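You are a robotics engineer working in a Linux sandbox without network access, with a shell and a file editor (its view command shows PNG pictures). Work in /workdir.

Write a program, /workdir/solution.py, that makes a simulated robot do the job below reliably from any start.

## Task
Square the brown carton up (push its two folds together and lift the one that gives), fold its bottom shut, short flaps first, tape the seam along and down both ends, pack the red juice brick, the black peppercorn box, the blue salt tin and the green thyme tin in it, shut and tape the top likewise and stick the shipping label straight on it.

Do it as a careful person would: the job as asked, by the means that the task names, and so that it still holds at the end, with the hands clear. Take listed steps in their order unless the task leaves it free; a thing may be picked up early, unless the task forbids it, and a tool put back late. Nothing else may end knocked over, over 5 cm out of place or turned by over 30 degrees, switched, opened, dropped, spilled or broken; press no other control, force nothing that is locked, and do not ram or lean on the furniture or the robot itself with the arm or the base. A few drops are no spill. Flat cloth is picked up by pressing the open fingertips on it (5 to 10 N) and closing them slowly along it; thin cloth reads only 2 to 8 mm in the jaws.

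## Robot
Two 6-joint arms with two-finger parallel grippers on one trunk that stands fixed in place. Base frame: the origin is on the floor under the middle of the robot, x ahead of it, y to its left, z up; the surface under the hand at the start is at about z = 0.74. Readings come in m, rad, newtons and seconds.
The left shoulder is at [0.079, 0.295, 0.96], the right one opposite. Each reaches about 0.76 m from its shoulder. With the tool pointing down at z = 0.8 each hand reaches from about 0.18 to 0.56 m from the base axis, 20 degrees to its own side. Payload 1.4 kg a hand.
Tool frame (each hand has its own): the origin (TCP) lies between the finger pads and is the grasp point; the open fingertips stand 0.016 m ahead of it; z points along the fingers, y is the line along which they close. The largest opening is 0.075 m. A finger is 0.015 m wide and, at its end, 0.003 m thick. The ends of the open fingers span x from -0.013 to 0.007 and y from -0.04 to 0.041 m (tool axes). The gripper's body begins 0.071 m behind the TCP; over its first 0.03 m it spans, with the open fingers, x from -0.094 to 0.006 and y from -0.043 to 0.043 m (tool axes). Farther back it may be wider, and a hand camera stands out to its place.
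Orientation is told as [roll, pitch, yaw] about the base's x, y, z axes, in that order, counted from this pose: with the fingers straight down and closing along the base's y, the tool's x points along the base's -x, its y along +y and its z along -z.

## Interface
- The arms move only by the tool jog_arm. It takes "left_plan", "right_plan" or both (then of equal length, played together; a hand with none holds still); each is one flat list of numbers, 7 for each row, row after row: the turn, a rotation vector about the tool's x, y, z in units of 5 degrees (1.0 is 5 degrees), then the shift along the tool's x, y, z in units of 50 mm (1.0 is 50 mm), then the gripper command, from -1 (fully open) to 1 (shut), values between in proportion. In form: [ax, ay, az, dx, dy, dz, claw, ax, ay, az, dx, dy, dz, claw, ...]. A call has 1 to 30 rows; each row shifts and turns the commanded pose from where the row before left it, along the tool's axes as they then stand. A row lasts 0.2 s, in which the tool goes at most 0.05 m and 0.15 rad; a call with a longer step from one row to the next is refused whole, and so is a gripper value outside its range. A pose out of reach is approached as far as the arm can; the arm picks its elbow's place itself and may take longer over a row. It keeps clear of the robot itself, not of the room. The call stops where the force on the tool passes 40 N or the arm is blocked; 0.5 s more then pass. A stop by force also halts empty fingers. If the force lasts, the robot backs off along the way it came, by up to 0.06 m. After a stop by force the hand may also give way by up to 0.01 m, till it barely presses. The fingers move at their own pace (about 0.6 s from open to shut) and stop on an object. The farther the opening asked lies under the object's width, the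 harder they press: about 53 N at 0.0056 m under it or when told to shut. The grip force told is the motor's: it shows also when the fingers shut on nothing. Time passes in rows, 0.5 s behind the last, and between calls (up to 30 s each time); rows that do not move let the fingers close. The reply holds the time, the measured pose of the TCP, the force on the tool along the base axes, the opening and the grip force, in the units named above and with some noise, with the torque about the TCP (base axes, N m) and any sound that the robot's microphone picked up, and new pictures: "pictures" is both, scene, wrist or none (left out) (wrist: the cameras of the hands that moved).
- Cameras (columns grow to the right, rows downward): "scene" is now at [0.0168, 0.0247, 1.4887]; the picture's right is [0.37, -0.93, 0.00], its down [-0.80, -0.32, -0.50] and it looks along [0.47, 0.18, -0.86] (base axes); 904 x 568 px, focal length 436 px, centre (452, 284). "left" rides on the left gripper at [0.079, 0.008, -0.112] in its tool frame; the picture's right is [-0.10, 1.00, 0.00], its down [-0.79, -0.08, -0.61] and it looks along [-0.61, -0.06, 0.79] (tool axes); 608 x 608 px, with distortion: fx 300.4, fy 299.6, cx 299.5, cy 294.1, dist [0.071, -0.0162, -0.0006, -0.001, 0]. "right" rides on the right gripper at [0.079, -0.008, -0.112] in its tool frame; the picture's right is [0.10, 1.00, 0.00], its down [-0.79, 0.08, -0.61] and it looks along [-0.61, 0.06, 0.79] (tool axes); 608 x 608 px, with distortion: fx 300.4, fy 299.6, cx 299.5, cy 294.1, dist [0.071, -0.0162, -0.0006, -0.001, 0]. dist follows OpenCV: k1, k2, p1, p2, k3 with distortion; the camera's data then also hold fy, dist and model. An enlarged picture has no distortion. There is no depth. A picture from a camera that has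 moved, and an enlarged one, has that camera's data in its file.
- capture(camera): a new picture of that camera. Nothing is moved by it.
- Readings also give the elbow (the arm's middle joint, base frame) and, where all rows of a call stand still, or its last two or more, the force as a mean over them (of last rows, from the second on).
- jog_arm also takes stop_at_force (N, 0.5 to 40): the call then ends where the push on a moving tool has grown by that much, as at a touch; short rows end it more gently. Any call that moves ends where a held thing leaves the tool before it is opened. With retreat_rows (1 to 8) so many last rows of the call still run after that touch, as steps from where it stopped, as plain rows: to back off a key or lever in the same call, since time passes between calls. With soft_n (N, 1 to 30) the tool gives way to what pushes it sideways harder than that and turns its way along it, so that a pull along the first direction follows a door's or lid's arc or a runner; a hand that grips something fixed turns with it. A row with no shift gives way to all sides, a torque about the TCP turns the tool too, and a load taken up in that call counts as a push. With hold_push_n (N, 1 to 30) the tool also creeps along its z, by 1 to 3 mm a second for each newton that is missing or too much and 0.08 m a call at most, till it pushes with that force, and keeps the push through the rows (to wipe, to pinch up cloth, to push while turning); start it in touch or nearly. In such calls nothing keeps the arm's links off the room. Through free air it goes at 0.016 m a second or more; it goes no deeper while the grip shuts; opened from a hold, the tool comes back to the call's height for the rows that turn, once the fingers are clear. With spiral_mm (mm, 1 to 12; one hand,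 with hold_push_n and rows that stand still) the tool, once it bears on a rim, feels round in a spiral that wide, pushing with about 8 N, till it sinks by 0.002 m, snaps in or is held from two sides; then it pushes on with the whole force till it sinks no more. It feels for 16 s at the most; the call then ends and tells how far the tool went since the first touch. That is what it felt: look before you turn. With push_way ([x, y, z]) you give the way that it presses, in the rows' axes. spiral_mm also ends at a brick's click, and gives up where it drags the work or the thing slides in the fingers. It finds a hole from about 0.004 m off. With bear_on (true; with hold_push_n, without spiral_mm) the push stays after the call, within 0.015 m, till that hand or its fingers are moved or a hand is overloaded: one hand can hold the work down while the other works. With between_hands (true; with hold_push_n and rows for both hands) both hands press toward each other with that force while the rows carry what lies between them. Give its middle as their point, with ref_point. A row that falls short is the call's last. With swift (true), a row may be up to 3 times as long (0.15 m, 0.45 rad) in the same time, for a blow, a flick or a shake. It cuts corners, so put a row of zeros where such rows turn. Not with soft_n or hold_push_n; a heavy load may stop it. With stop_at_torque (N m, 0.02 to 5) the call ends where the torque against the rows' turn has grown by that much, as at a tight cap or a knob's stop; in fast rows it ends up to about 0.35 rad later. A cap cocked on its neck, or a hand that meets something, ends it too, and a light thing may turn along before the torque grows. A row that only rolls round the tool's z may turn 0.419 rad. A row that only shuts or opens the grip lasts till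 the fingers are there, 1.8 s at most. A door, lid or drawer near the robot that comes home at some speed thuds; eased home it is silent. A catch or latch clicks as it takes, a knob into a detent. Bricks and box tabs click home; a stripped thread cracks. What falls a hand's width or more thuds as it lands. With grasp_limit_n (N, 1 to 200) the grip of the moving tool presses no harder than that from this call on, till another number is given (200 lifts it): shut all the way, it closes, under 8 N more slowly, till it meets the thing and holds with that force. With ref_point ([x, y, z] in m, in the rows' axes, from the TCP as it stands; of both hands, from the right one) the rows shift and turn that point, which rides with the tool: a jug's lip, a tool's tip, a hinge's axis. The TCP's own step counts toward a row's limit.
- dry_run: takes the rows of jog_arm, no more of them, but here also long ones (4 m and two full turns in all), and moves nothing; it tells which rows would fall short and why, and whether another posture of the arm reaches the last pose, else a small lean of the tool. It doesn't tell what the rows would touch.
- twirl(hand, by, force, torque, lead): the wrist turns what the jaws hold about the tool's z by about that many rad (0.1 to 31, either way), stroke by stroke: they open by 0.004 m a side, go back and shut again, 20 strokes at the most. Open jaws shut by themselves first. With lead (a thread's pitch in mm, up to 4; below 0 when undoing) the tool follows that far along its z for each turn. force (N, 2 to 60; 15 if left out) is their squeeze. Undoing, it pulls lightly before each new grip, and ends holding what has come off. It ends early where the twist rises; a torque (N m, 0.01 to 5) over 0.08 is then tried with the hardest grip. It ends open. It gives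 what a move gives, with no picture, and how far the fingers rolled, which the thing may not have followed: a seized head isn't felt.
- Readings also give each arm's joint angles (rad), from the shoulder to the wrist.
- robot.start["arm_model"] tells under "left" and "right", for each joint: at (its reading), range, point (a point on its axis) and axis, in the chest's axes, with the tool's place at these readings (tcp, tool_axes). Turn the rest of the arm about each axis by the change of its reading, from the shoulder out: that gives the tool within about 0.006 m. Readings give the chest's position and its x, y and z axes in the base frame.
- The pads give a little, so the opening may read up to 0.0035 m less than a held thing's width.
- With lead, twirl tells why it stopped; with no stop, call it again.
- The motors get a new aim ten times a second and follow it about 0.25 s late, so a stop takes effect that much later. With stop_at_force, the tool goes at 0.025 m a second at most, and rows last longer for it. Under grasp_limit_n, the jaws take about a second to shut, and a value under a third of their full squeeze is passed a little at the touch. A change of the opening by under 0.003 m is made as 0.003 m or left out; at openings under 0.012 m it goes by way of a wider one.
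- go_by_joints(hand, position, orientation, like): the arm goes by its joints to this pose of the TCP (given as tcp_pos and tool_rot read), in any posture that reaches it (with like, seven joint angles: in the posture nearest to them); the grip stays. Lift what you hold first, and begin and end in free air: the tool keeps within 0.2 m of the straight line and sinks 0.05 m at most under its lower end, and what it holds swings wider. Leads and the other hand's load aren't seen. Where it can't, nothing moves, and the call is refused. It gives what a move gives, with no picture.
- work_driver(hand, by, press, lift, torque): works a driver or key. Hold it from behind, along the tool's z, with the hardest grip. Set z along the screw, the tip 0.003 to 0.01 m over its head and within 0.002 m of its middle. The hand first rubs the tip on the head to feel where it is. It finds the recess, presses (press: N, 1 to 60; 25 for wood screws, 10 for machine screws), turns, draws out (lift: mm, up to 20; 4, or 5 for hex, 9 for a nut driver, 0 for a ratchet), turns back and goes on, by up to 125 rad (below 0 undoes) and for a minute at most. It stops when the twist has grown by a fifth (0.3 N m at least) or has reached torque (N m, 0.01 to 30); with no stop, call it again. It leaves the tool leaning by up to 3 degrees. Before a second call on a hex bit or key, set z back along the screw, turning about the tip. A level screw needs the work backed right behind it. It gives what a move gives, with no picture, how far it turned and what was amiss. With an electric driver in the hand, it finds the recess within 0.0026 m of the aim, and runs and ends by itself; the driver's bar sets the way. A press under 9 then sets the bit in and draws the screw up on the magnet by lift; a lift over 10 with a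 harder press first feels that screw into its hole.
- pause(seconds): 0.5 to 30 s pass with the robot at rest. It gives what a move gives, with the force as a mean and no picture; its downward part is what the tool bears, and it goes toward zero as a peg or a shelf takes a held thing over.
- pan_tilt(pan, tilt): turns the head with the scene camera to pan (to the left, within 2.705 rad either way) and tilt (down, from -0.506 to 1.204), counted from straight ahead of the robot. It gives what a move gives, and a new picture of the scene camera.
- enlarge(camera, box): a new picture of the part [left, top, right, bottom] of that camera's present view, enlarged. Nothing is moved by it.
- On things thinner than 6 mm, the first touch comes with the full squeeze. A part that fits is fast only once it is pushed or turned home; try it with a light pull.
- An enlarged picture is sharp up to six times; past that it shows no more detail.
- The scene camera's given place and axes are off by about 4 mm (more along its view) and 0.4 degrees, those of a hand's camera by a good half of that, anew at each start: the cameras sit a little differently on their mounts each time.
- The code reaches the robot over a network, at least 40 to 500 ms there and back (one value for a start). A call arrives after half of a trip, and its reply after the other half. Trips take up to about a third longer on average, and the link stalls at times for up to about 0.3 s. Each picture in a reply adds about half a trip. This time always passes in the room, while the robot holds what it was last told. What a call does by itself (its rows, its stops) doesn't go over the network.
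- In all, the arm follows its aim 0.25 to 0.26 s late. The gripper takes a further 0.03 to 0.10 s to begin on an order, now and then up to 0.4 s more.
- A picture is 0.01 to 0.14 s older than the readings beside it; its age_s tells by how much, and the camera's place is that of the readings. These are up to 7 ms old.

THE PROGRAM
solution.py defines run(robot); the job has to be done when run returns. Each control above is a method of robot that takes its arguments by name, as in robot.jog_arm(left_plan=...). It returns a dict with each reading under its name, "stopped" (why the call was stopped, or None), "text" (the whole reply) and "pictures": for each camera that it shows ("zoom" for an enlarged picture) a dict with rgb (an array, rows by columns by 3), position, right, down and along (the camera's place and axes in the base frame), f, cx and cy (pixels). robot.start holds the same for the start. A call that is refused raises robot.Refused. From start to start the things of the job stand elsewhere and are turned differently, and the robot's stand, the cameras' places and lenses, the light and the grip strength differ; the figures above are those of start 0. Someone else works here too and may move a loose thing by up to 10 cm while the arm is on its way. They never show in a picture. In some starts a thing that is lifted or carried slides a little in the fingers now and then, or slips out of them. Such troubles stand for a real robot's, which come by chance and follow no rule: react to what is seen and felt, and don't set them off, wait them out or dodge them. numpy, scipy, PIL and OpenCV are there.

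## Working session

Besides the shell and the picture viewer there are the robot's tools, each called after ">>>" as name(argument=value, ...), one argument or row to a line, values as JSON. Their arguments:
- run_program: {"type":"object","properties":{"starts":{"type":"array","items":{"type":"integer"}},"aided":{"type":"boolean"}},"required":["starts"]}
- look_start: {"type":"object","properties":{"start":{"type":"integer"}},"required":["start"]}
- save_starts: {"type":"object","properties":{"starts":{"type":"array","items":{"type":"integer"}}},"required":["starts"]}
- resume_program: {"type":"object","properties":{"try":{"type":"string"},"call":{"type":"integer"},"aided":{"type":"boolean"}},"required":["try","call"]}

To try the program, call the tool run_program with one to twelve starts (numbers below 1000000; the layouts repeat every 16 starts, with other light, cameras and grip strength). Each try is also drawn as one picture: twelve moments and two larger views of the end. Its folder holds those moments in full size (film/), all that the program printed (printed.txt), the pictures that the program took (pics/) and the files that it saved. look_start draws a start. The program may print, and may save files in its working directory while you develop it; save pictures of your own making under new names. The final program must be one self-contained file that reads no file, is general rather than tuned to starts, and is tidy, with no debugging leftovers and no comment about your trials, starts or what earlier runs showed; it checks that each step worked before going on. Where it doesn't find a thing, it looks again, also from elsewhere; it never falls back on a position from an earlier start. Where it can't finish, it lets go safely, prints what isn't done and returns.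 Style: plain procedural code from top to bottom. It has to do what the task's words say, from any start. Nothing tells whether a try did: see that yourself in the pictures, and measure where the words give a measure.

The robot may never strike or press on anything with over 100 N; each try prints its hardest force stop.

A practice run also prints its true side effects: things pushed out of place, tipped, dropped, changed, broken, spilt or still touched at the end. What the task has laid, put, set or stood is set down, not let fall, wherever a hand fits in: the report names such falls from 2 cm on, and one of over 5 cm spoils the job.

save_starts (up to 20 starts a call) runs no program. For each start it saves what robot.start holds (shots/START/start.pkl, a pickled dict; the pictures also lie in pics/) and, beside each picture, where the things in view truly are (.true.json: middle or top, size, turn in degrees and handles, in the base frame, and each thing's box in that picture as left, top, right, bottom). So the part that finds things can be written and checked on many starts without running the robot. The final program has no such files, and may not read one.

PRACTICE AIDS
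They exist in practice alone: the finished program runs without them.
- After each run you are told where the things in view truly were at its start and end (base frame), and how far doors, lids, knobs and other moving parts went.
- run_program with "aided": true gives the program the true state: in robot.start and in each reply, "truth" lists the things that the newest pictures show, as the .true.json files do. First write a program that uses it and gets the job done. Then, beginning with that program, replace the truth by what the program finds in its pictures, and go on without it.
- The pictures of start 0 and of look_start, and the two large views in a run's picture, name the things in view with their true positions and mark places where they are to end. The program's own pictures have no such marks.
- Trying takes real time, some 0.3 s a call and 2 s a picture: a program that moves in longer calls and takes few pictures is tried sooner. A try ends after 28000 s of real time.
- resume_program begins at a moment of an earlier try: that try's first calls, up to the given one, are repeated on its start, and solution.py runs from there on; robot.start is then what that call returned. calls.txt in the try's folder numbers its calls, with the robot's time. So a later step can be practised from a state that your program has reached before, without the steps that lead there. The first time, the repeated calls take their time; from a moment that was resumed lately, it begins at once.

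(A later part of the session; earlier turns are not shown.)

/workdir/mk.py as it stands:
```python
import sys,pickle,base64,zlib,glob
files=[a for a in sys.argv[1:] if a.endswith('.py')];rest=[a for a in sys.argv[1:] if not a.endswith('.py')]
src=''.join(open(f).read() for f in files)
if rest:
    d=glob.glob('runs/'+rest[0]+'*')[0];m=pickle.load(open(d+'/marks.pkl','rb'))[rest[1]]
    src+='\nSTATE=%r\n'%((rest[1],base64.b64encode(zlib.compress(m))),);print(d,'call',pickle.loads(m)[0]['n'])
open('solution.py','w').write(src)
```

```bash
cd /workdir && sed -n '/MARK surveyed/,$p' runs/084_start16/log.txt | sed 's/  */ /g' | cut -c1-150 | head -24; for d in runs/084*; do grep -E 'at gun 0|FAILED|gun spot' $d/log.txt | head -2| cut -c1-100; done
```

```text
MARK surveyed 89
 search 1 price 0.39
 search 1 price 0.15
 gun spot [ 0.262 -0.478] 27 1 opening [ 0.46 -0.03] 11
STEP carry_gun 89 124
 search 1 price 0.02
#90 t=142.4 r p=[ 0.4043 -0.3538 0.8341] F=[-0.2 0. -1.6] o=0.0550
 at gun 0.88 [ 0.448 -0.326 0.769] 10 err [3 3 0] 0.3
#92 t=144.2 r p=[ 0.4014 -0.3525 0.7929] F=[-0.4 0.1 -2.4] o=0.0550
#93 t=145.1 r p=[ 0.3995 -0.3511 0.7889] F=[-0.2 0.2 -1.1] o=0.0550
#94 t=146.6 r p=[ 0.4044 -0.3529 0.7665] F=[ 0.4 -0.5 -9.1] o=0.0550
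#95 t=147.5 r p=[ 0.4043 -0.3524 0.7658] F=[ 0.6 -0.7 -13.6] o=0.0550
#96 t=148.4 r p=[ 0.4043 -0.3524 0.7658] F=[ 0.6 -0.8 -13.6] o=0.0550
TROUBLE the hand does not get down on the gun
#97 t=149.3 r p=[ 0.4014 -0.3534 0.7661] F=[ 0.2 -0. -0. ] o=0.0669
 chose right [1, 0.3] 0.0176 {'gun': ((0.018), 0)}
#98 t=151.2 r p=[ 0.3987 -0.3537 0.8186] F=[0.4 0.2 4. ] o=0.0669
#99 t=152.7 l p=[0.3261 0.2993 1.1583] F=[ 1.1 0.8 -1.1] o=0.0750
#100 t=155.0 r p=[ 0.3209 -0.3787 1.1337] F=[-1.6 0. 1.7] o=0.0669
 at gun 0.92 [ 0.448 -0.326 0.769] 10 err [3 3 0] 0.4
STEP carry_gun 101 155
 search 1 price 0.02
#102 t=157.6 r p=[ 0.4039 -0.3555 0.837 ] F=[-0.1 0.1 -3.1] o=0.0550
 at gun 0.87 [ 0.448 -0.325 0.769] 10 err [3 4 0] 0.2
  gun spot [ 0.262 -0.478] 27 1 opening [ 0.46 -0.03] 11
  at gun 0.88 [ 0.448 -0.326  0.769] 10 err [3 3 0] 0.3
  gun spot [ 0.26  -0.479] 27 0.89 opening [ 0.48  -0.055] 3
  at gun 0.81 [ 0.456 -0.275  0.769] 6 err [1 4 0] 1.3
  gun spot [ 0.337 -0.33 ] -90 0.54 opening [0.46 0.02] 3
  at gun 0.83 [ 0.481 -0.291  0.769] 14 err [0 2 0] 0.6
  gun spot [ 0.203 -0.429] 28 0.0 opening [ 0.48 -0.08] 3
  at gun 0.76 [ 0.396 -0.361  0.769] 26 err [5 3 0] 0.5
  gun spot [ 0.339 -0.33 ] -90 1.0 opening [0.521 0.04 ] -3
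  at gun 0.80 [ 0.482 -0.284  0.769] 13 err [1 2 0] 0.5
```

```bash
cd /workdir && ls && ls src && wc src/* && cat b.sh ll.sh && cat src/a_arm.py
```

```text
b.sh
cal.pkl
dev.py
dv.py
gun0.py
job1.py
job1_old.py
l.sh
label1.py
last.sh
lib2.py
ll.sh
log.txt
m.sh
marks.pkl
mk.py
mock.py
mont.py
o.py
off.py
old
pack1.py
pics
q.sh
r.sh
runs
see1.py
shots
solution.py
src
start0
t1.py
t10.py
t2.py
t3.py
t4.py
t5.py
t6.py
tab.py
tape1.py
v
x16.py
x17.py
x20.py
x21.py
a_arm.py
b_see.py
c_find.py
d_square.py
e_gun.py
z_dev.py
  293  2935 19349 src/a_arm.py
  133  1442 10044 src/b_see.py
  162  1963 12998 src/c_find.py
  208  2306 15430 src/d_square.py
   53   556  4075 src/e_gun.py
   46   299  2885 src/z_dev.py
  895  9501 64781 total
# b.sh xfile [run mark]
python mk.py src/*.py "$@"
# ll.sh pattern [width]: compact logs of the last run's starts
N=$(ls -d runs/*/ | tail -1 | cut -c6-8)
for d in runs/${N}_*; do echo "$d: $(grep -vE '^(#|      )' $d/log.txt | grep -E "$1" | sed 's/  */ /g; s/np.float64//g; s/\[ /[/g; s/ \]/]/g' | cut -c1-${2:-150} | tr '\n' '|')"; done
import itertools
import re
import cv2
import numpy as np
from scipy.spatial.transform import Rotation
HANDS = ('left', 'right')
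OTHER = {'left': 'right', 'right': 'left'}
TABLE = 0.74
D = np.pi / 180
S = {}
class Failed(Exception): pass
def V(*a): return np.array(a, float)
X, Y, Z = np.eye(3)
DOWN = np.diag([-1., 1., -1.])
def norm(v): return np.linalg.norm(v, axis=-1)
def unit(v): return np.asarray(v, float) / norm(v)[..., None]
def expm(w): return cv2.Rodrigues(np.asarray(w, float))[0]
def logm(R): return Rotation.from_matrix(R).as_rotvec()
def rx(a): return expm(X * a)
def ry(a): return expm(Y * a)
def rz(a): return expm(Z * a)
def wrap(a): return (a + np.pi) % (2 * np.pi) - np.pi
def heading(v): return np.arctan2(v[1], v[0])
def level(a): return V(np.cos(a), np.sin(a), 0)
def axes(z, x):
    z = unit(z); x = unit(np.asarray(x, float) - np.dot(x, z) * z)
    return np.column_stack([x, np.cross(z, x), z])
def frame(R, p):
    T = np.eye(4); T[:3, :3] = R; T[:3, 3] = p
    return T
def inv(T): return frame(T[:3, :3].T, -T[:3, :3].T @ T[:3, 3])
def at(T, *p): return np.asarray(p[0] if len(p) == 1 else p, float) @ T[:3, :3].T + T[:3, 3]
def shifted(T, d): return frame(T[:3, :3], T[:3, 3] + d)
def between(a, b, t): return frame(a[:3, :3] @ expm(logm(a[:3, :3].T @ b[:3, :3]) * t), a[:3, 3] + (b[:3, 3] - a[:3, 3]) * t)
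# ---- the arms; a pose is the frame of the fingertips
BASE = {'left': V(0.06, 0.3, 0.96), 'right': V(0.06, -0.3, 0.96)}
UPPER, FORE, FORE_BEND, LINK = 0.264, np.hypot(0.245, 0.06), np.arctan2(0.06, 0.245), 0.074
TCP = V(0, 0, -0.016)
WRIST = V(-0.044, 0, -0.1823)
LOW = V(-2.58, -1.535, 0.035, -1.535, -1.535, -2.059)
HIGH = V(2.58, 2.059, 3.054, 1.535, 1.535, 2.059)
STIFF = V(80, 80, 80, 10, 10, 10)
SAG = 0.12
S['fix'] = {h: np.zeros(24) for h in HANDS}
def dot(a, b): return np.sum(a * b, -1)
def ideal_joints(hand, T):
    T = np.asarray(T); x, z = T[..., :3, 0], T[..., :3, 2]
    w = T[..., :3, 3] + T[..., :3, :3] @ WRIST - BASE[hand]
    turn = np.arctan2(w[..., 1], w[..., 0])
    out = np.stack([np.cos(turn), np.sin(turn), 0 * turn], -1)
    swing = np.arcsin(np.clip(dot(z, np.cross(Z, out)), -1, 1))
    dip = np.arctan2(-z[..., 2], dot(z, out))
    r, h = dot(w, out) - 0.02 - LINK * np.cos(dip), w[..., 2] + LINK * np.sin(dip)
    d = np.hypot(r, h)
    bend = np.arccos(np.clip((d * d - UPPER ** 2 - FORE ** 2) / (2 * UPPER * FORE), -1, 1))
    shoulder = np.arctan2(r, h) - np.arctan2(FORE * np.sin(bend), UPPER + FORE * np.cos(bend))
    x0 = -np.sin(dip)[..., None] * out - np.cos(dip)[..., None] * Z
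    q = np.stack([turn, shoulder, bend + FORE_BEND, wrap(dip + np.pi / 2 - shoulder - bend - FORE_BEND), swing, np.arctan2(dot(np.cross(x0, x), z), dot(x0, x))], -1)
    return q, d
def ideal_links(hand, q):
    q = np.asarray(q, float)[..., None]; c, s = np.cos, np.sin
    out = c(q[..., 0, :]) * X + s(q[..., 0, :]) * Y
    lean = lambda a: s(a) * out + c(a) * Z
    a = q[..., 1, :] + q[..., 2, :]; b = a + q[..., 3, :]
    shoulder = BASE[hand] + 0.02 * out
    elbow = shoulder + UPPER * lean(q[..., 1, :])
    f = elbow + FORE * lean(a - FORE_BEND); w = f + LINK * lean(b)
    z = lean(b) * c(q[..., 4, :]) + np.cross(Z, out) * s(q[..., 4, :]); x0 = lean(b + np.pi / 2)
    x = x0 * c(q[..., 5, :]) + np.cross(z, x0) * s(q[..., 5, :])
    T = np.zeros(q.shape[:-2] + (4, 4)); T[..., 3, 3] = 1
    T[..., :3, :3] = np.stack([x, np.cross(z, x), z], -1); T[..., :3, 3] = w - T[..., :3, :3] @ WRIST
    balls = [shoulder + (elbow - shoulder) * t for t in (0.5, 0.75, 1)] + [f - t * lean(a) for t in (0.22, 0.16, 0.11, 0.055, 0)] + [w - 0.062 * x0, (w + f) / 2 - 0.03 * x0]
    return T, np.stack(balls, -2)
ARM_RADII = V(0.04, 0.04, 0.048, 0.048, 0.042, 0.038, 0.036, 0.04, 0.042, 0.03)
def nudge(x): return frame(expm(x[:3]), x[3:])
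def slack(q, fix):
    """How far the joints truly stand from their readings: a fixed part and the sag under the arm's weight."""
    a = q[..., 1] + q[..., 2]; b = a + q[..., 3]
    wrist = 1.1 * np.sin(b); elbow = wrist + 4.4 * np.sin(a - FORE_BEND)
    load = np.stack([0 * a, elbow + 7.8 * np.sin(q[..., 1]), elbow, wrist, 0.43 * np.cos(b) * np.sin(q[..., 4]), 0 * a], -1)
    return fix[:6] + (SAG + fix[6:12]) * load / STIFF
def seat(hand, fix): return shifted(nudge(fix[12:18]), BASE[hand] - expm(fix[12:15]) @ BASE[hand])
def links(hand, q, fix=None):
    """True poses for joint readings, and the middles of the balls that cover the arm."""
    fix = S['fix'][hand] if fix is None else fix; q = np.asarray(q, float)
    T, arm = ideal_links(hand, q + slack(q, fix)); B = seat(hand, fix)
    return B @ T, at(B, arm)
def fk(hand, q): return links(hand, q)[0]
def ik(hand, T):
    """Joint readings for true poses, and how far (rad) they keep from the arm's limits."""
    q, d = ideal_joints(hand, inv(seat(hand, S['fix'][hand])) @ np.asarray(T)); q = q - slack(q - slack(q, S['fix'][hand]), S['fix'][hand])
    return q, np.minimum(np.minimum(q - LOW, HIGH - q).min(-1), (UPPER + FORE - d) * 10)
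FINGER = np.array([(0.002, 0.001, -0.003, 0.003), (-0.008, 0.001, -0.003, 0.003), (0.001, 0.002, -0.016, 0.004), (-0.014, 0.002, -0.016, 0.004), (0, 0.003, -0.031, 0.005), (-0.022, 0.003, -0.031, 0.005),
                   (-0.002, 0.007, -0.051, 0.008), (-0.02, 0.007, -0.051, 0.008), (-0.038, 0.007, -0.051, 0.008), (-0.006, 0.014, -0.076, 0.014), (-0.04, 0.014, -0.076, 0.014), (-0.078, 0.012, -0.079, 0.013)])
PALM = np.array([(-0.044, 0, -0.182, 0.033), (-0.044, 0, -0.146, 0.031), (0.085, 0, -0.138, 0.02), (0.055, 0, -0.143, 0.013), (0.033, 0, -0.145, 0.012), (0.01, 0, -0.147, 0.012)]
                + [(x, y, -0.103, 0.017) for x in (-0.078, -0.044, -0.01) for y in (-0.028, 0, 0.028)])
def hand_balls(width, held=None):
    one = FINGER + V(0, width / 2, 0, 0)
    return np.vstack([np.stack([one, one * V(1, -1, 1, 1)], 1).reshape(-1, 4), PALM] + ([] if held is None else [held]))
def balls(hand, q, width=None):
    T, arm = links(hand, q)
    b = hand_balls(S['width'][hand] if width is None else width, S['held'][hand])
    return np.concatenate([b[:, :3] @ np.swapaxes(T[..., :3, :3], -1, -2) + T[..., None, :3, 3], arm], -2), np.r_[b[:, 3], ARM_RADII]
def carry(hand, T, b): S['held'][hand] = None if b is None else np.column_stack([at(T, b[:, :3]), b[:, 3]])
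def box(T, *size): return T, V(*size) / 2
def box_gap(b, P):
    d = np.abs((P - b[0][..., None, :3, 3]) @ b[0][..., :3, :3]) - b[1]
    return norm(np.maximum(d, 0)) + np.minimum(d.max(-1), 0)
def gap(hand, q, width=None, touch=(), skip=(), tips=16, other=None, carton=None):
    """The least room (m) round the arm. The fingertips may touch the things in touch; those in skip don't count."""
    P, r = balls(hand, q, width); least = np.full(P.shape[:-2], 1.0)
    for name, boxes in {**S['things'], **({'carton': carton} if carton else {})}.items():
        if name in skip: continue
        k = tips if name in touch else 0
        for b in boxes: least = np.minimum(least, (box_gap(b, P[..., k:, :]) - r[k:]).min(-1))
    if 'arm' not in skip:
        O, o = balls(OTHER[hand], np.reshape([joints(OTHER[hand]), S['aim'][OTHER[hand]]] if other is None else other, (-1, 6))); O, o = O.reshape(-1, 3), np.tile(o, len(O))
        d2 = dot(P, P)[..., None] + dot(O, O) - 2 * P @ O.T
        least = np.minimum(least, (np.sqrt(np.maximum(d2, 0)) - r[:, None] - o).min((-1, -2)) - 0.005)
    n = len(r) - len(ARM_RADII)
    own = norm(P[..., :n, None, :] - np.concatenate([P[..., n:n + 3, :], np.broadcast_to(BASE[hand], P[..., :1, :].shape)], -2)[..., None, :, :]) - r[:n, None] - 0.05
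    return np.minimum(least, own.min((-1, -2)))
def jacobian(hand, q, point=V(0, 0, 0)):
    T = fk(hand, q + 1e-4 * np.vstack([np.zeros(6), np.eye(6)]))
    p = T[:, :3, 3] + T[:, :3, :3] @ point
    return np.hstack([p[1:] - p[0], logm(T[1:, :3, :3] @ T[0, :3, :3].T)]).T / 1e-4
def give(hand, q, force, point=V(0, 0, 0)):
    """How far the soft joints yield while the hand pushes with this force."""
    return jacobian(hand, q, point)[:3].T @ force / STIFF
def droop(hand, Q):
    """How far the joints yield under what the hand holds."""
    return np.array([give(hand, q, *S['load'][hand]) if S['load'][hand] else 0 * q for q in Q])
def felt(hand, point=V(0, 0, 0)):
    q = joints(hand)
    return np.linalg.lstsq(jacobian(hand, q, point)[:3].T / STIFF[:, None], S['aim'][hand] - q, rcond=None)[0]
# ---- calls
def reading(hand):
    r = S['last']; R = Rotation.from_euler('xyz', r[hand + '_tool_rot']).as_matrix() @ DOWN
    return frame(R, r[hand + '_tcp_pos'] - R @ TCP)
def pose(hand): return fk(hand, joints(hand))
def tip(hand): return pose(hand)[:3, 3]
def joints(hand): return ideal_joints(hand, reading(hand))[0]
def opening(hand): return S['last'][hand + '_opening']
def begin(robot):
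    S.update(robot=robot, last=robot.start, n=0, heard='', adrift=set(), held={h: None for h in HANDS}, load={h: None for h in HANDS}, rng=np.random.default_rng(0), head=np.zeros(6), at={}, kind={})
    S['mount'] = {h: inv(reading(h)) @ camera_frame(robot.start['pictures'][h]) for h in HANDS if h in robot.start['pictures']}; S['size'] = 904, 568
    S['aim'], S['sent'] = [{h: joints(h) for h in HANDS} for _ in range(2)]
    S['width'] = {h: min(opening(h), 0.075) for h in HANDS}
    S['things'] = {'table': [box(frame(np.eye(3), (0.5, 0, TABLE - 0.1)), 3, 3, 0.2)], 'plate': [box(frame(np.eye(3), (0, 0, 0.87)), 0.314, 0.82, 0.05)],
                   'mast': [box(frame(np.eye(3), (-0.04, 0, 1.25)), 0.08, 0.08, 0.7)]}
def call(name, **kw):
    r = getattr(S['robot'], name)(**kw); S['n'] += 1
    if 'left_tcp_pos' in r: S['last'] = r
    S['heard'] += ' '.join(re.findall('heard:(.*)', r['text']))
    truth()  # dev
    return r
def note(hand, sent): S['sent'][hand] = sent; S['aim'][hand] = sent - droop(hand, [sent - droop(hand, [sent])[0]])[0]
def play(ways, speed=0.24, widths=None, rest=0, **kw):
    """Send the arms' aims through lists of joint angles of equal length."""
    S['width'].update(widths or {})
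    ways = {h: np.vstack([S['sent'][h], np.clip(w + droop(h, w), LOW + V(0, 0, 0.4, 0, 0, 0) + 0.02, HIGH - 0.02)]) for h, w in ways.items()}
    n = len(next(iter(ways.values()))); fine = np.linspace(0, n - 1, 8 * n - 7)
    along = lambda w, t: np.stack([np.interp(t, np.arange(n), c) for c in w.T], -1)
    cost = np.full(len(fine) - 1, 1e-6)
    for h, w in ways.items():
        Q = along(w, fine); T = fk(h, Q)
        turn = norm(logm(np.swapaxes(T[:-1, :3, :3], 1, 2) @ T[1:, :3, :3]))
        cost = np.max([cost, norm(np.diff(T[:, :3, 3] + T[:, :3, :3] @ TCP, axis=0)) / 0.2 / speed, turn / min(0.14, speed * 1.2), np.abs(np.diff(Q, axis=0)).max(1) / 0.2], 0)
    total = np.r_[0, np.cumsum(cost)]
    times = np.r_[np.interp(np.linspace(0, total[-1], int(np.ceil(total[-1] * 1.03)) + 1), total, fine), [n - 1] * rest]
    ways = {h: along(w, times) for h, w in ways.items()}
    for i in range(0, len(times) - 1, 30):
        plans = {}
        for h, w in ways.items():
            T = ideal_links(h, w[i:i + 31])[0] @ frame(np.eye(3), TCP); step = np.linalg.inv(T[:-1]) @ T[1:]
            claw = np.full(len(step), np.clip(1 - S['width'][h] / 0.0375, -1, 1))
            plans[h + '_plan'] = np.column_stack([logm(step[:, :3, :3]) / (5 * D), step[:, :3, 3] / 0.05, claw]).ravel().tolist()
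        r = call('jog_arm', **plans, **kw)
        for h, w in ways.items(): note(h, w[i:i + 31][-1])
        extra = [l for l in r['text'].split('\n') if not l.startswith(('t:', 'left_', 'right_', 'chest', 'head', 'stops so far', 'left joints', 'right joints'))]  # dev
        P('#%d t=%.1f' % (S['n'], r['t']), ' | '.join('%s p=%s F=%s o=%.4f' % (h[0], tip(h), np.round(felt(h), 1), opening(h)) for h in ways), *extra)  # dev
        if r['stopped'] or 'out of reach' in r['text']:
            P('!!', r['stopped'])  # dev
            bearing = {h: [S['aim'][h]] for h in HANDS if h not in ways and norm(felt(h)) > 3}
            for h in HANDS if r['stopped'] else ways: note(h, joints(h)); S['adrift'].add(h)
            P('   ft', *[S['last'][h + '_ft_force'] for h in HANDS])  # dev
            if 'left the tool' in r['text'] and all(S['held'][h] is None for h in ways):
                row = min(i + int(re.search(r'row (\d+)', r['stopped'])[1]), len(times) - 1)
                if bearing: play(bearing)
                return play({h: w[row:] for h, w in ways.items()}, speed, **kw)
            raise Failed(r['stopped'] or 'out of reach')
    return r
def line(hand, poses, start=None, step=0.012):
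    """Joint angles along straight lines through the poses."""
    way, a = [], fk(hand, S['aim'][hand]) if start is None else start
    for b in poses:
        n = int(max(norm(b[:3, 3] - a[:3, 3]) / step, norm(logm(a[:3, :3].T @ b[:3, :3])) / 0.08)) + 1
        way += [between(a, b, (k + 1) / n) for k in range(n)]; a = b
    q, m = ik(hand, way)
    if m.min() < 0: P('UNREACHABLE', hand, q[m.argmin()], m.min())  # dev
    return q
def go(hand, *poses, speed=0.1, width=None, **kw):
    return play({hand: line(hand, poses)}, speed, None if width is None else {hand: width}, **kw)
def jaws(hand, width, **kw): return play({hand: [S['aim'][hand]]}, widths={hand: width}, **kw)
def bear(hand, T, force=0 * Z, point=0 * Z):
    """The aims with which the hand stands at these poses while it pushes with these forces."""
    q = ik(hand, np.reshape(T, (-1, 4, 4)))[0]
    return [a + give(hand, a, f, point) for a, f in zip(q, np.broadcast_to(force, (len(q), 3)))]
def push(hand, T, force, speed=0.06, point=0 * Z, **kw): return play({hand: bear(hand, T, force, point)}, speed, **kw)
def servo(hand, T, times=2, speed=0.06, limit=15):
    """Go to a pose, making up for what the joints lag, with no more than this force."""
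    goal = ik(hand, T)[0]; off = S['aim'][hand] - joints(hand)
    for i in range(times):
        if i: off = S['aim'][hand] - goal + 0.9 * (goal - joints(hand))
        force = norm(np.linalg.lstsq(jacobian(hand, goal)[:3].T / STIFF[:, None], off, rcond=None)[0])
        play({hand: [goal + off * min(1, limit / (force + 1e-9))]}, speed)
def route(hand, a, b, room=0.025, **kw):
    """A free way through joint space from a to b; near its ends it may be as tight as they are."""
    ends = gap(hand, np.array([a, b]), **kw); rng = S['rng']
    def free(u, v):
        Q = np.linspace(u, v, int(np.abs(u - v).max() / 0.04) + 2)
        need = np.minimum(room, np.minimum(ends[0] - 0.002 + 0.05 * norm(Q - a), ends[1] - 0.002 + 0.05 * norm(Q - b)))
        return (gap(hand, Q, **kw) >= need).all()
    if free(a, b): return [b]
    trees = [[(a, None)], [(b, None)]]
    def trace(node): return [] if node is None else trace(node[1]) + [node[0]]
    for k in range(3000):
        one, two = trees[k % 2], trees[1 - k % 2]
        goal = np.clip(a + (b - a) * rng.random() + rng.normal(size=6) * rng.choice([0.2, 0.5, 1.0]) + V(0, -0.2, 0, 0, 0, 0), LOW + V(0.1, 0.8, 0.7, 0.1, 0.3, 0.1), HIGH - V(0.1, 0.1, 0.3, 0.1, 0.3, 0.1))
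        near = min(one, key=lambda n: norm(n[0] - goal)); q = near[0] + (goal - near[0]) * min(1, 0.5 / norm(goal - near[0]))
        if not free(near[0], q): continue
        one.append((q, near)); meet = min(two, key=lambda n: norm(n[0] - q))
        if free(q, meet[0]):
            way = trace(one[-1]) + trace(meet)[::-1]; way = way[::-1] if k % 2 else way
            for _ in range(30):
                way = [p for u, v in zip(way, way[1:]) for p in ([u, (u + v) / 2] if len(way) < 6 else [u])] + [b]
                i, j = sorted(rng.choice(len(way), 2, replace=False))
                if j > i + 1 and free(way[i], way[j]): way = way[:i + 1] + way[j:]
            return way[1:]
    raise Failed('no free way for the %s hand' % hand)
def travel(hand, goal, width=None, speed=0.24, **kw):
    q = ik(hand, goal)[0] if np.ndim(goal) == 2 else goal
    wide = max(S['width'][hand], width or 0) if width is None or norm(q - S['aim'][hand]) < 0.8 else width
    play({hand: route(hand, S['aim'][hand], q, width=wide, **kw)}, speed, None if width is None else {hand: width})
    if hand in S['adrift']:
        T = ideal_links(hand, S['sent'][hand])[0]; S['adrift'].remove(hand)
        r = call('go_by_joints', hand=hand, position=at(T, TCP).tolist(), orientation=Rotation.from_matrix(T[:3, :3] @ DOWN).as_euler('xyz').tolist())
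        P('sync', hand, np.round(felt(hand), 1), r['t'], r['text'][:150])  # dev
def ways(make, *ranges):
    """The lists of poses that make gives for all settings, and a small price for those that come later in their ranges."""
    index = list(itertools.product(*[range(len(r)) for r in ranges]))
    WHICH.append([[r[i] for r, i in zip(ranges, k)] for k in index])  # dev
    return np.array([make(*[r[i] for r, i in zip(ranges, k)]) for k in index]), np.sum(index, 1) * 3e-4, WHICH[-1]
def pick(hand, T, options, enough=0.02, **kw):
    """The best of these ways, laid into the frame T, and its room and reach as a share of enough."""
    poses = T @ options[0]; q, m = ik(hand, poses)
    score = np.minimum(m.min(1) * 0.1, (1.5 - np.abs(np.diff(q, axis=1)).max((1, 2), initial=0)) * 0.1); ok = score > 0
    if ok.any(): score[ok] = np.minimum(score[ok], gap(hand, q[ok], **kw).min(1))
    score = np.minimum(score, enough) - ~ok; k = (score - options[1]).argmax()
    if not S.get('quiet'): P('  chose', hand, options[2][k], round(score[k], 4), why(hand, poses[k], enough, **kw))  # dev
    return poses[k], score[k] / enough
def aim_axes(lean, toward, camera):
    """Fingers tilted by lean from straight down toward a heading, with the camera on the side of another heading."""
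    return expm(level(toward - np.pi / 2) * lean) @ rz(camera + np.pi) @ DOWN
def tool(lean, toward, camera, *p):
    """A pose with the fingers tilted from straight down toward a heading, and the camera so far round from that heading, in degrees."""
    return frame(aim_axes(lean * D, toward * D, (toward + camera) * D), p[0] if len(p) == 1 else p)
def place(x, y, turn): return frame(rz(turn), V(x, y, TABLE))
CORNERS = np.array(list(itertools.product((-1, 1), repeat=3)), float)
GRID = np.array(list(itertools.product(np.linspace(-1, 1, 7), np.linspace(-1, 1, 5), [0])))
def clearance(boxes, own='carton'):
    """The least room between these boards and the other things."""
    P = np.vstack([at(T, GRID * half) for T, half in boxes])
    others = [b for name, group in S['things'].items() if name != own for b in group[name == 'table':]]
    O = np.vstack([at(T, CORNERS * half) for T, half in others])
    return min([box_gap(b, P).min() for b in others] + [box_gap(b, O).min() for b in boxes])
def inside(P):
    """How far these points keep from the table's edges."""
    return (TOP[1][:2] - np.abs(at(inv(S['at']['table']), P)[..., :2])).min()
def search(rate, choices, prices):
    """The choice with the best rating less its price; a rating is 1 at most."""
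    best = -np.inf, None
    quiet = S.get('quiet'); S['quiet'] = True  # dev
    for k in np.argsort(prices):
        if 1 - prices[k] <= best[0]: break
        worst = 1
        for r in rate(choices[k]):
            worst = min(worst, r)
            if worst - prices[k] <= best[0]: break
        else: best = worst - prices[k], choices[k], worst
    S['quiet'] = quiet  # dev
    if not quiet: P('  search', np.round(best[2], 2), 'price %.2f' % (best[2] - best[0]))  # dev
    return best[1:]
```

```bash
cd /workdir && cat src/b_see.py
```

```text
# ---- pictures
CYLINDER = np.array([level(a * D) + z * Z for a in range(0, 360, 20) for z in (-1, 1)])
HUES = {'white': V(0, 0, 0.2), 'grey': V(-0.9, 0, 1.2), 'red': V(0.18, -0.24, 0), 'green': V(-0.16, 0.38, -0.32), 'blue': V(-0.36, 0, 0.28)}
def solids(boxes, form=CORNERS): return [(T, form * half) for T, half in boxes]
def camera_frame(p): return frame(Rotation.from_matrix(np.column_stack([p['right'], p['down'], p['along']])).as_matrix(), p['position'])
def picture(p):
    """A picture freed of distortion, with its camera's frame and matrix."""
    M = np.array([[p['f'], 0, p['cx']], [0, p.get('fy', p['f']), p['cy']], [0, 0, 1]]); rgb = np.asarray(p['rgb'], np.uint8)
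    if 'dist' in p: rgb = cv2.undistort(rgb, M, np.array(p['dist'], float))
    return {'rgb': rgb.astype(np.float32), 'T': camera_frame(p), 'M': M, 'hidden': np.zeros(rgb.shape[:2], np.uint8)}
def pixel(pic, P, T=None):
    p = at(inv(pic['T'] if T is None else T), P) @ pic['M'].T
    return p[..., :2] / np.maximum(p[..., 2:], 1e-3)
def sample(image, uv, border=0):
    uv = np.asarray(np.clip(uv, -1e4, 1e4), np.float32); flat = uv.reshape(len(uv), -1, 2)
    return cv2.remap(image, flat[..., 0], flat[..., 1], cv2.INTER_LINEAR, borderValue=border).reshape(uv.shape[:-1] + image.shape[2:])
def paint(pic, bodies):
    """The mask of what these convex bodies cover."""
    mask = np.zeros(pic['hidden'].shape, np.uint8)
    for T, points in bodies:
        P = at(T, points); P = P[at(inv(pic['T']), P)[:, 2] > 0.01]
        if len(P): cv2.fillConvexPoly(mask, cv2.convexHull(np.clip(pixel(pic, P) * 8, -1e5, 1e5).astype(np.int32)), 1, shift=3)
    return mask
def hide(pic, P, r):
    """Mark what these balls hide."""
    for c, radius in zip(at(inv(pic['T']), P), r):
        if c[2] < 0.3 * norm(c) or norm(c) < 1.05 * radius: continue
        rim = (c + CYLINDER[::2, :2] @ axes(c, Y)[:, :2].T * radius / np.sqrt(1 - radius ** 2 / dot(c, c))) @ pic['M'].T
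        if rim[:, 2].min() > 0.002: cv2.fillConvexPoly(pic['hidden'], (rim[:, :2] / rim[:, 2:]).astype(np.int32), 1)
def view(camera, p):
    """A picture with its camera's corrected place, and what the robot itself hides in it."""
    pic = picture(p); pic['told'] = pic['T']
    if camera == 'scene': pic['T'] = pic['T'] @ nudge(S['head'])
    else:
        pic['q'] = joints(camera); pic['T'] = pose(camera) @ inv(reading(camera)) @ pic['T'] @ nudge(S['fix'][camera][18:])
        pic['hidden'][max(0, int(p['cy'] + 0.42 * p['f'])):] = 1
    for hand in HANDS:
        P, r = balls(hand, joints(hand), opening(hand)); n = 24 if hand == camera else None
        hide(pic, P[:n], r[:n] + (0.003 if hand == camera else 0.008))
        if hand != camera: hide(pic, BASE[hand] + np.outer((-0.04, 0.02, 0.08), Z), [0.055] * 3)
    for T, half in S['things']['plate']: pic['hidden'] |= paint(pic, [(T, GRID * (half + 0.004) + z * half * Z) for z in (-1, 1)])
    pic['hidden'][:5] = pic['hidden'][-5:] = pic['hidden'][:, :5] = pic['hidden'][:, -5:] = 1
    return pic
def look(camera): return view(camera, call('capture', camera=camera)['pictures'][camera])
def turn_head(pan, tilt=1.0):
    pic = view('scene', call('pan_tilt', pan=pan, tilt=tilt)['pictures']['scene']); S['eye'] = {k: pic[k] for k in ('T', 'M')}
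    return pic
def close_up(point, half):
    """A picture from the head, enlarged to this many metres round the point."""
    size = V(*S['size']); r = half * S['eye']['M'][0, 0] / norm(point - S['eye']['T'][:3, 3])
    if (np.abs(pixel(S['eye'], point) - size / 2) + r > size / 2).any(): turn_head(heading(point))
    r = size * min(r / size[1], 0.5)
    u = np.clip(pixel(S['eye'], point), r, size - r)
    return view('scene', call('enlarge', camera='scene', box=[int(a) for a in np.r_[u - r, u + r]])['pictures']['zoom'])
def tone(pic, name):
    """How strongly each pixel shows this colour; the print on the items is filled in."""
    if name not in pic:
        c = cv2.GaussianBlur(pic['rgb'], (0, 0), 0.8) + 10; size = int(0.006 * pic['M'][0, 0] / (pic['T'][2, 3] - TABLE)) * 2 + 1
        image = np.float32(-0.2 * np.log(c.max(-1)) if name == 'black' else c @ V(1, 0, -1) / c.sum(-1) if name == 'brown' else np.log(c) @ HUES[name])
        pic[name] = image if name in ('brown', 'white', 'grey') else cv2.morphologyEx(image, cv2.MORPH_CLOSE, cv2.getStructuringElement(cv2.MORPH_ELLIPSE, (size, size)))
    return pic[name]
def outline(pic, bodies, step=4):
    """Points on the bodies' common outline: whose they are, where on it, the outward direction in the picture, and their pixels."""
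    whose, local, normal, uv = [], [], [], []
    for k, (T, points) in enumerate(bodies):
        c = pixel(pic, at(T, points)); ring = cv2.convexHull(c.astype(np.float32), returnPoints=False)[:, 0]
        for i, j in zip(ring, np.roll(ring, -1)):
            n = min(int(norm(c[j] - c[i]) / step + 0.5), 150)
            if not n: continue
            p = points[i] + (points[j] - points[i]) * ((np.arange(n) + 0.5) / n)[:, None]
            whose += [k] * n; local.append(p); uv.append(pixel(pic, at(T, p))); normal += [unit((c[j] - c[i])[::-1] * (1, -1))] * n
    if not whose: return np.zeros(0, int), np.zeros((0, 3)), np.zeros((0, 2)), np.zeros((0, 2))
    whose, local, normal, uv = np.array(whose), np.vstack(local), np.array(normal), np.vstack(uv)
    mask = paint(pic, bodies).astype(np.float32)
    free = (sample(mask, uv + 2 * normal) + sample(mask, uv + 6 * normal) < 0.3) & (sample(mask, uv - 4 * normal) > 0.5)
    return whose[free], local[free], normal[free], uv[free]
def edges(pic, image, uv, normal, reach):
    """Where, along each normal, the image steps down; by how much; and whether that line is in plain view."""
    w = max(2, reach // 4); t = np.arange(-reach - w, reach + w + 1.0)
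    lines = uv[:, None] + t[:, None] * normal[:, None]
    run = np.cumsum(sample(image, lines), 1)
    fall = (2 * run[:, w:-w] - run[:, :-2 * w] - run[:, 2 * w:]) / w
    i = (fall * np.exp(-0.3 * (t[w:-w] / reach) ** 2))[:, 1:-1].argmax(1) + 1; k = np.arange(len(uv))
    a, b, c = fall[k, i - 1], fall[k, i], fall[k, i + 1]
    off = t[w + i] + 0.5 + np.clip(0.5 * (a - c) / np.minimum(a - 2 * b + c, -1e-6), -1, 1)
    return off, b, sample(pic['hidden'].astype(np.float32), lines, 1).max(1) < 0.5
def solve(misfit, x, spread, scale, times=3):
    """Robust least squares with a pull toward zero; spread is each unknown's likely size."""
    for _ in range(times):
        r = misfit(x); J = np.column_stack([misfit(x + 1e-3 * s * e) - r for s, e in zip(spread, np.eye(len(x)))]) / 1e-3
        w = 1 / (1 + (r / scale) ** 2) ** 2 / scale ** 2
        x = x - spread * np.linalg.solve(J.T @ (J * w[:, None]) + np.eye(len(x)), J.T @ (w * r) + x / spread)
    return x
def fit_outline(pics, colour, shape, x, spread, reaches, camera=lambda x, pic: pic['T'], part=0.85):
    """Fit the unknowns x so that the outline of the bodies shape(x) lies on the edges of this colour; gives the share of it that does."""
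    for reach in reaches:
        seen, strength, bodies, count, whole = [], [], shape(x), 0, 0
        for pic in pics:
            moved = dict(pic, T=camera(x, pic)); whose, local, normal, uv = outline(moved, bodies)
            if not len(uv): continue
            off, fall, clear = edges(pic, tone(pic, colour), uv, normal, reach); ok = clear & (fall > 0.03); count += clear.sum(); whole = max(whole, len(uv))
            seen.append((pic, whose[ok], local[ok], normal[ok], dot(uv[ok], normal[ok]) + off[ok])); strength += list(np.minimum(fall[ok] / 0.07, 1))
        if count < 12: return x, 0
        def misfit(x):
            T = np.array([b[0] for b in shape(x)])
            return np.concatenate([dot(pixel(pic, (T[k, :3, :3] @ p[..., None])[..., 0] + T[k, :3, 3], camera(x, pic)), n) - goal for pic, k, p, n, goal in seen])
        x = solve(misfit, x, spread, reach / 2.5)
    return x, dot(np.abs(misfit(x)) < reach / 2, strength) / max(count, part * whole)
def slid(T, x):
    """A frame turned about the upright through its origin by x[2], and shifted by x[0] and x[1]."""
    return frame(rz(x[2]) @ T[:3, :3], T[:3, 3] + V(x[0], x[1], 0))
def scan(pics, colour, plates, spots, turns, margin):
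    """The few frames, at these spots and turns, in which this colour best steps down across the rims of these plates."""
    rim = GRID[np.abs(GRID).max(1) > 0.99]; rim = np.vstack([rim, rim * np.where(np.abs(rim) < 1, 0.6, 1)])
    inner, outer = [np.vstack([at(T, rim * np.maximum(half + m, half / 4)) for T, half in plates]) for m in (-margin, margin)]
    score, seen = np.zeros((2, len(turns), len(spots)))
    for pic in pics:
        image = np.where(pic['hidden'], np.nan, cv2.GaussianBlur(tone(pic, colour), (0, 0), 1.5)).astype(np.float32)
        for k, turn in enumerate(turns):
            a, b = [sample(image, pixel(pic, spots[:, None] + P @ rz(turn).T), np.nan) for P in (inner, outer)]
            score[k] += np.nan_to_num(np.clip(a - b, -0.05, 0.3)).sum(1); seen[k] += np.isfinite(a - b).sum(1)
    best = []; score /= np.sqrt(seen + 1)
    for _ in range(3):
        k, i = np.unravel_index(score.argmax(), score.shape); best.append(frame(rz(turns[k]), spots[i])); score[:, norm(spots - spots[i]) < 5 * margin] = -1
    return best
def refine(pics, colour, bodies, T, slack, part=0.85):
    """The frame near T in which the outline of these bodies fits the pictures, and the share of it that does."""
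    pixels = max(pic['M'][0, 0] / norm(pic['T'][:3, 3] - T[:3, 3]) for pic in pics); size = max(norm(at(B, points)).max() for B, points in bodies)
    x, share = fit_outline(pics, colour, lambda x: [(slid(T, x) @ B, points) for B, points in bodies], np.zeros(3), V(slack, slack, slack / size) * 2, np.geomspace(max(slack * pixels, 6), max(0.004 * pixels, 4), 4).astype(int), part=part)
    return slid(T, x), share
def spread_over(T, half, step):
    """Points that cover this level rectangle."""
    return at(T, np.array(list(itertools.product(np.arange(-half[0], half[0], step), np.arange(-half[1], half[1], step), [0]))))
```

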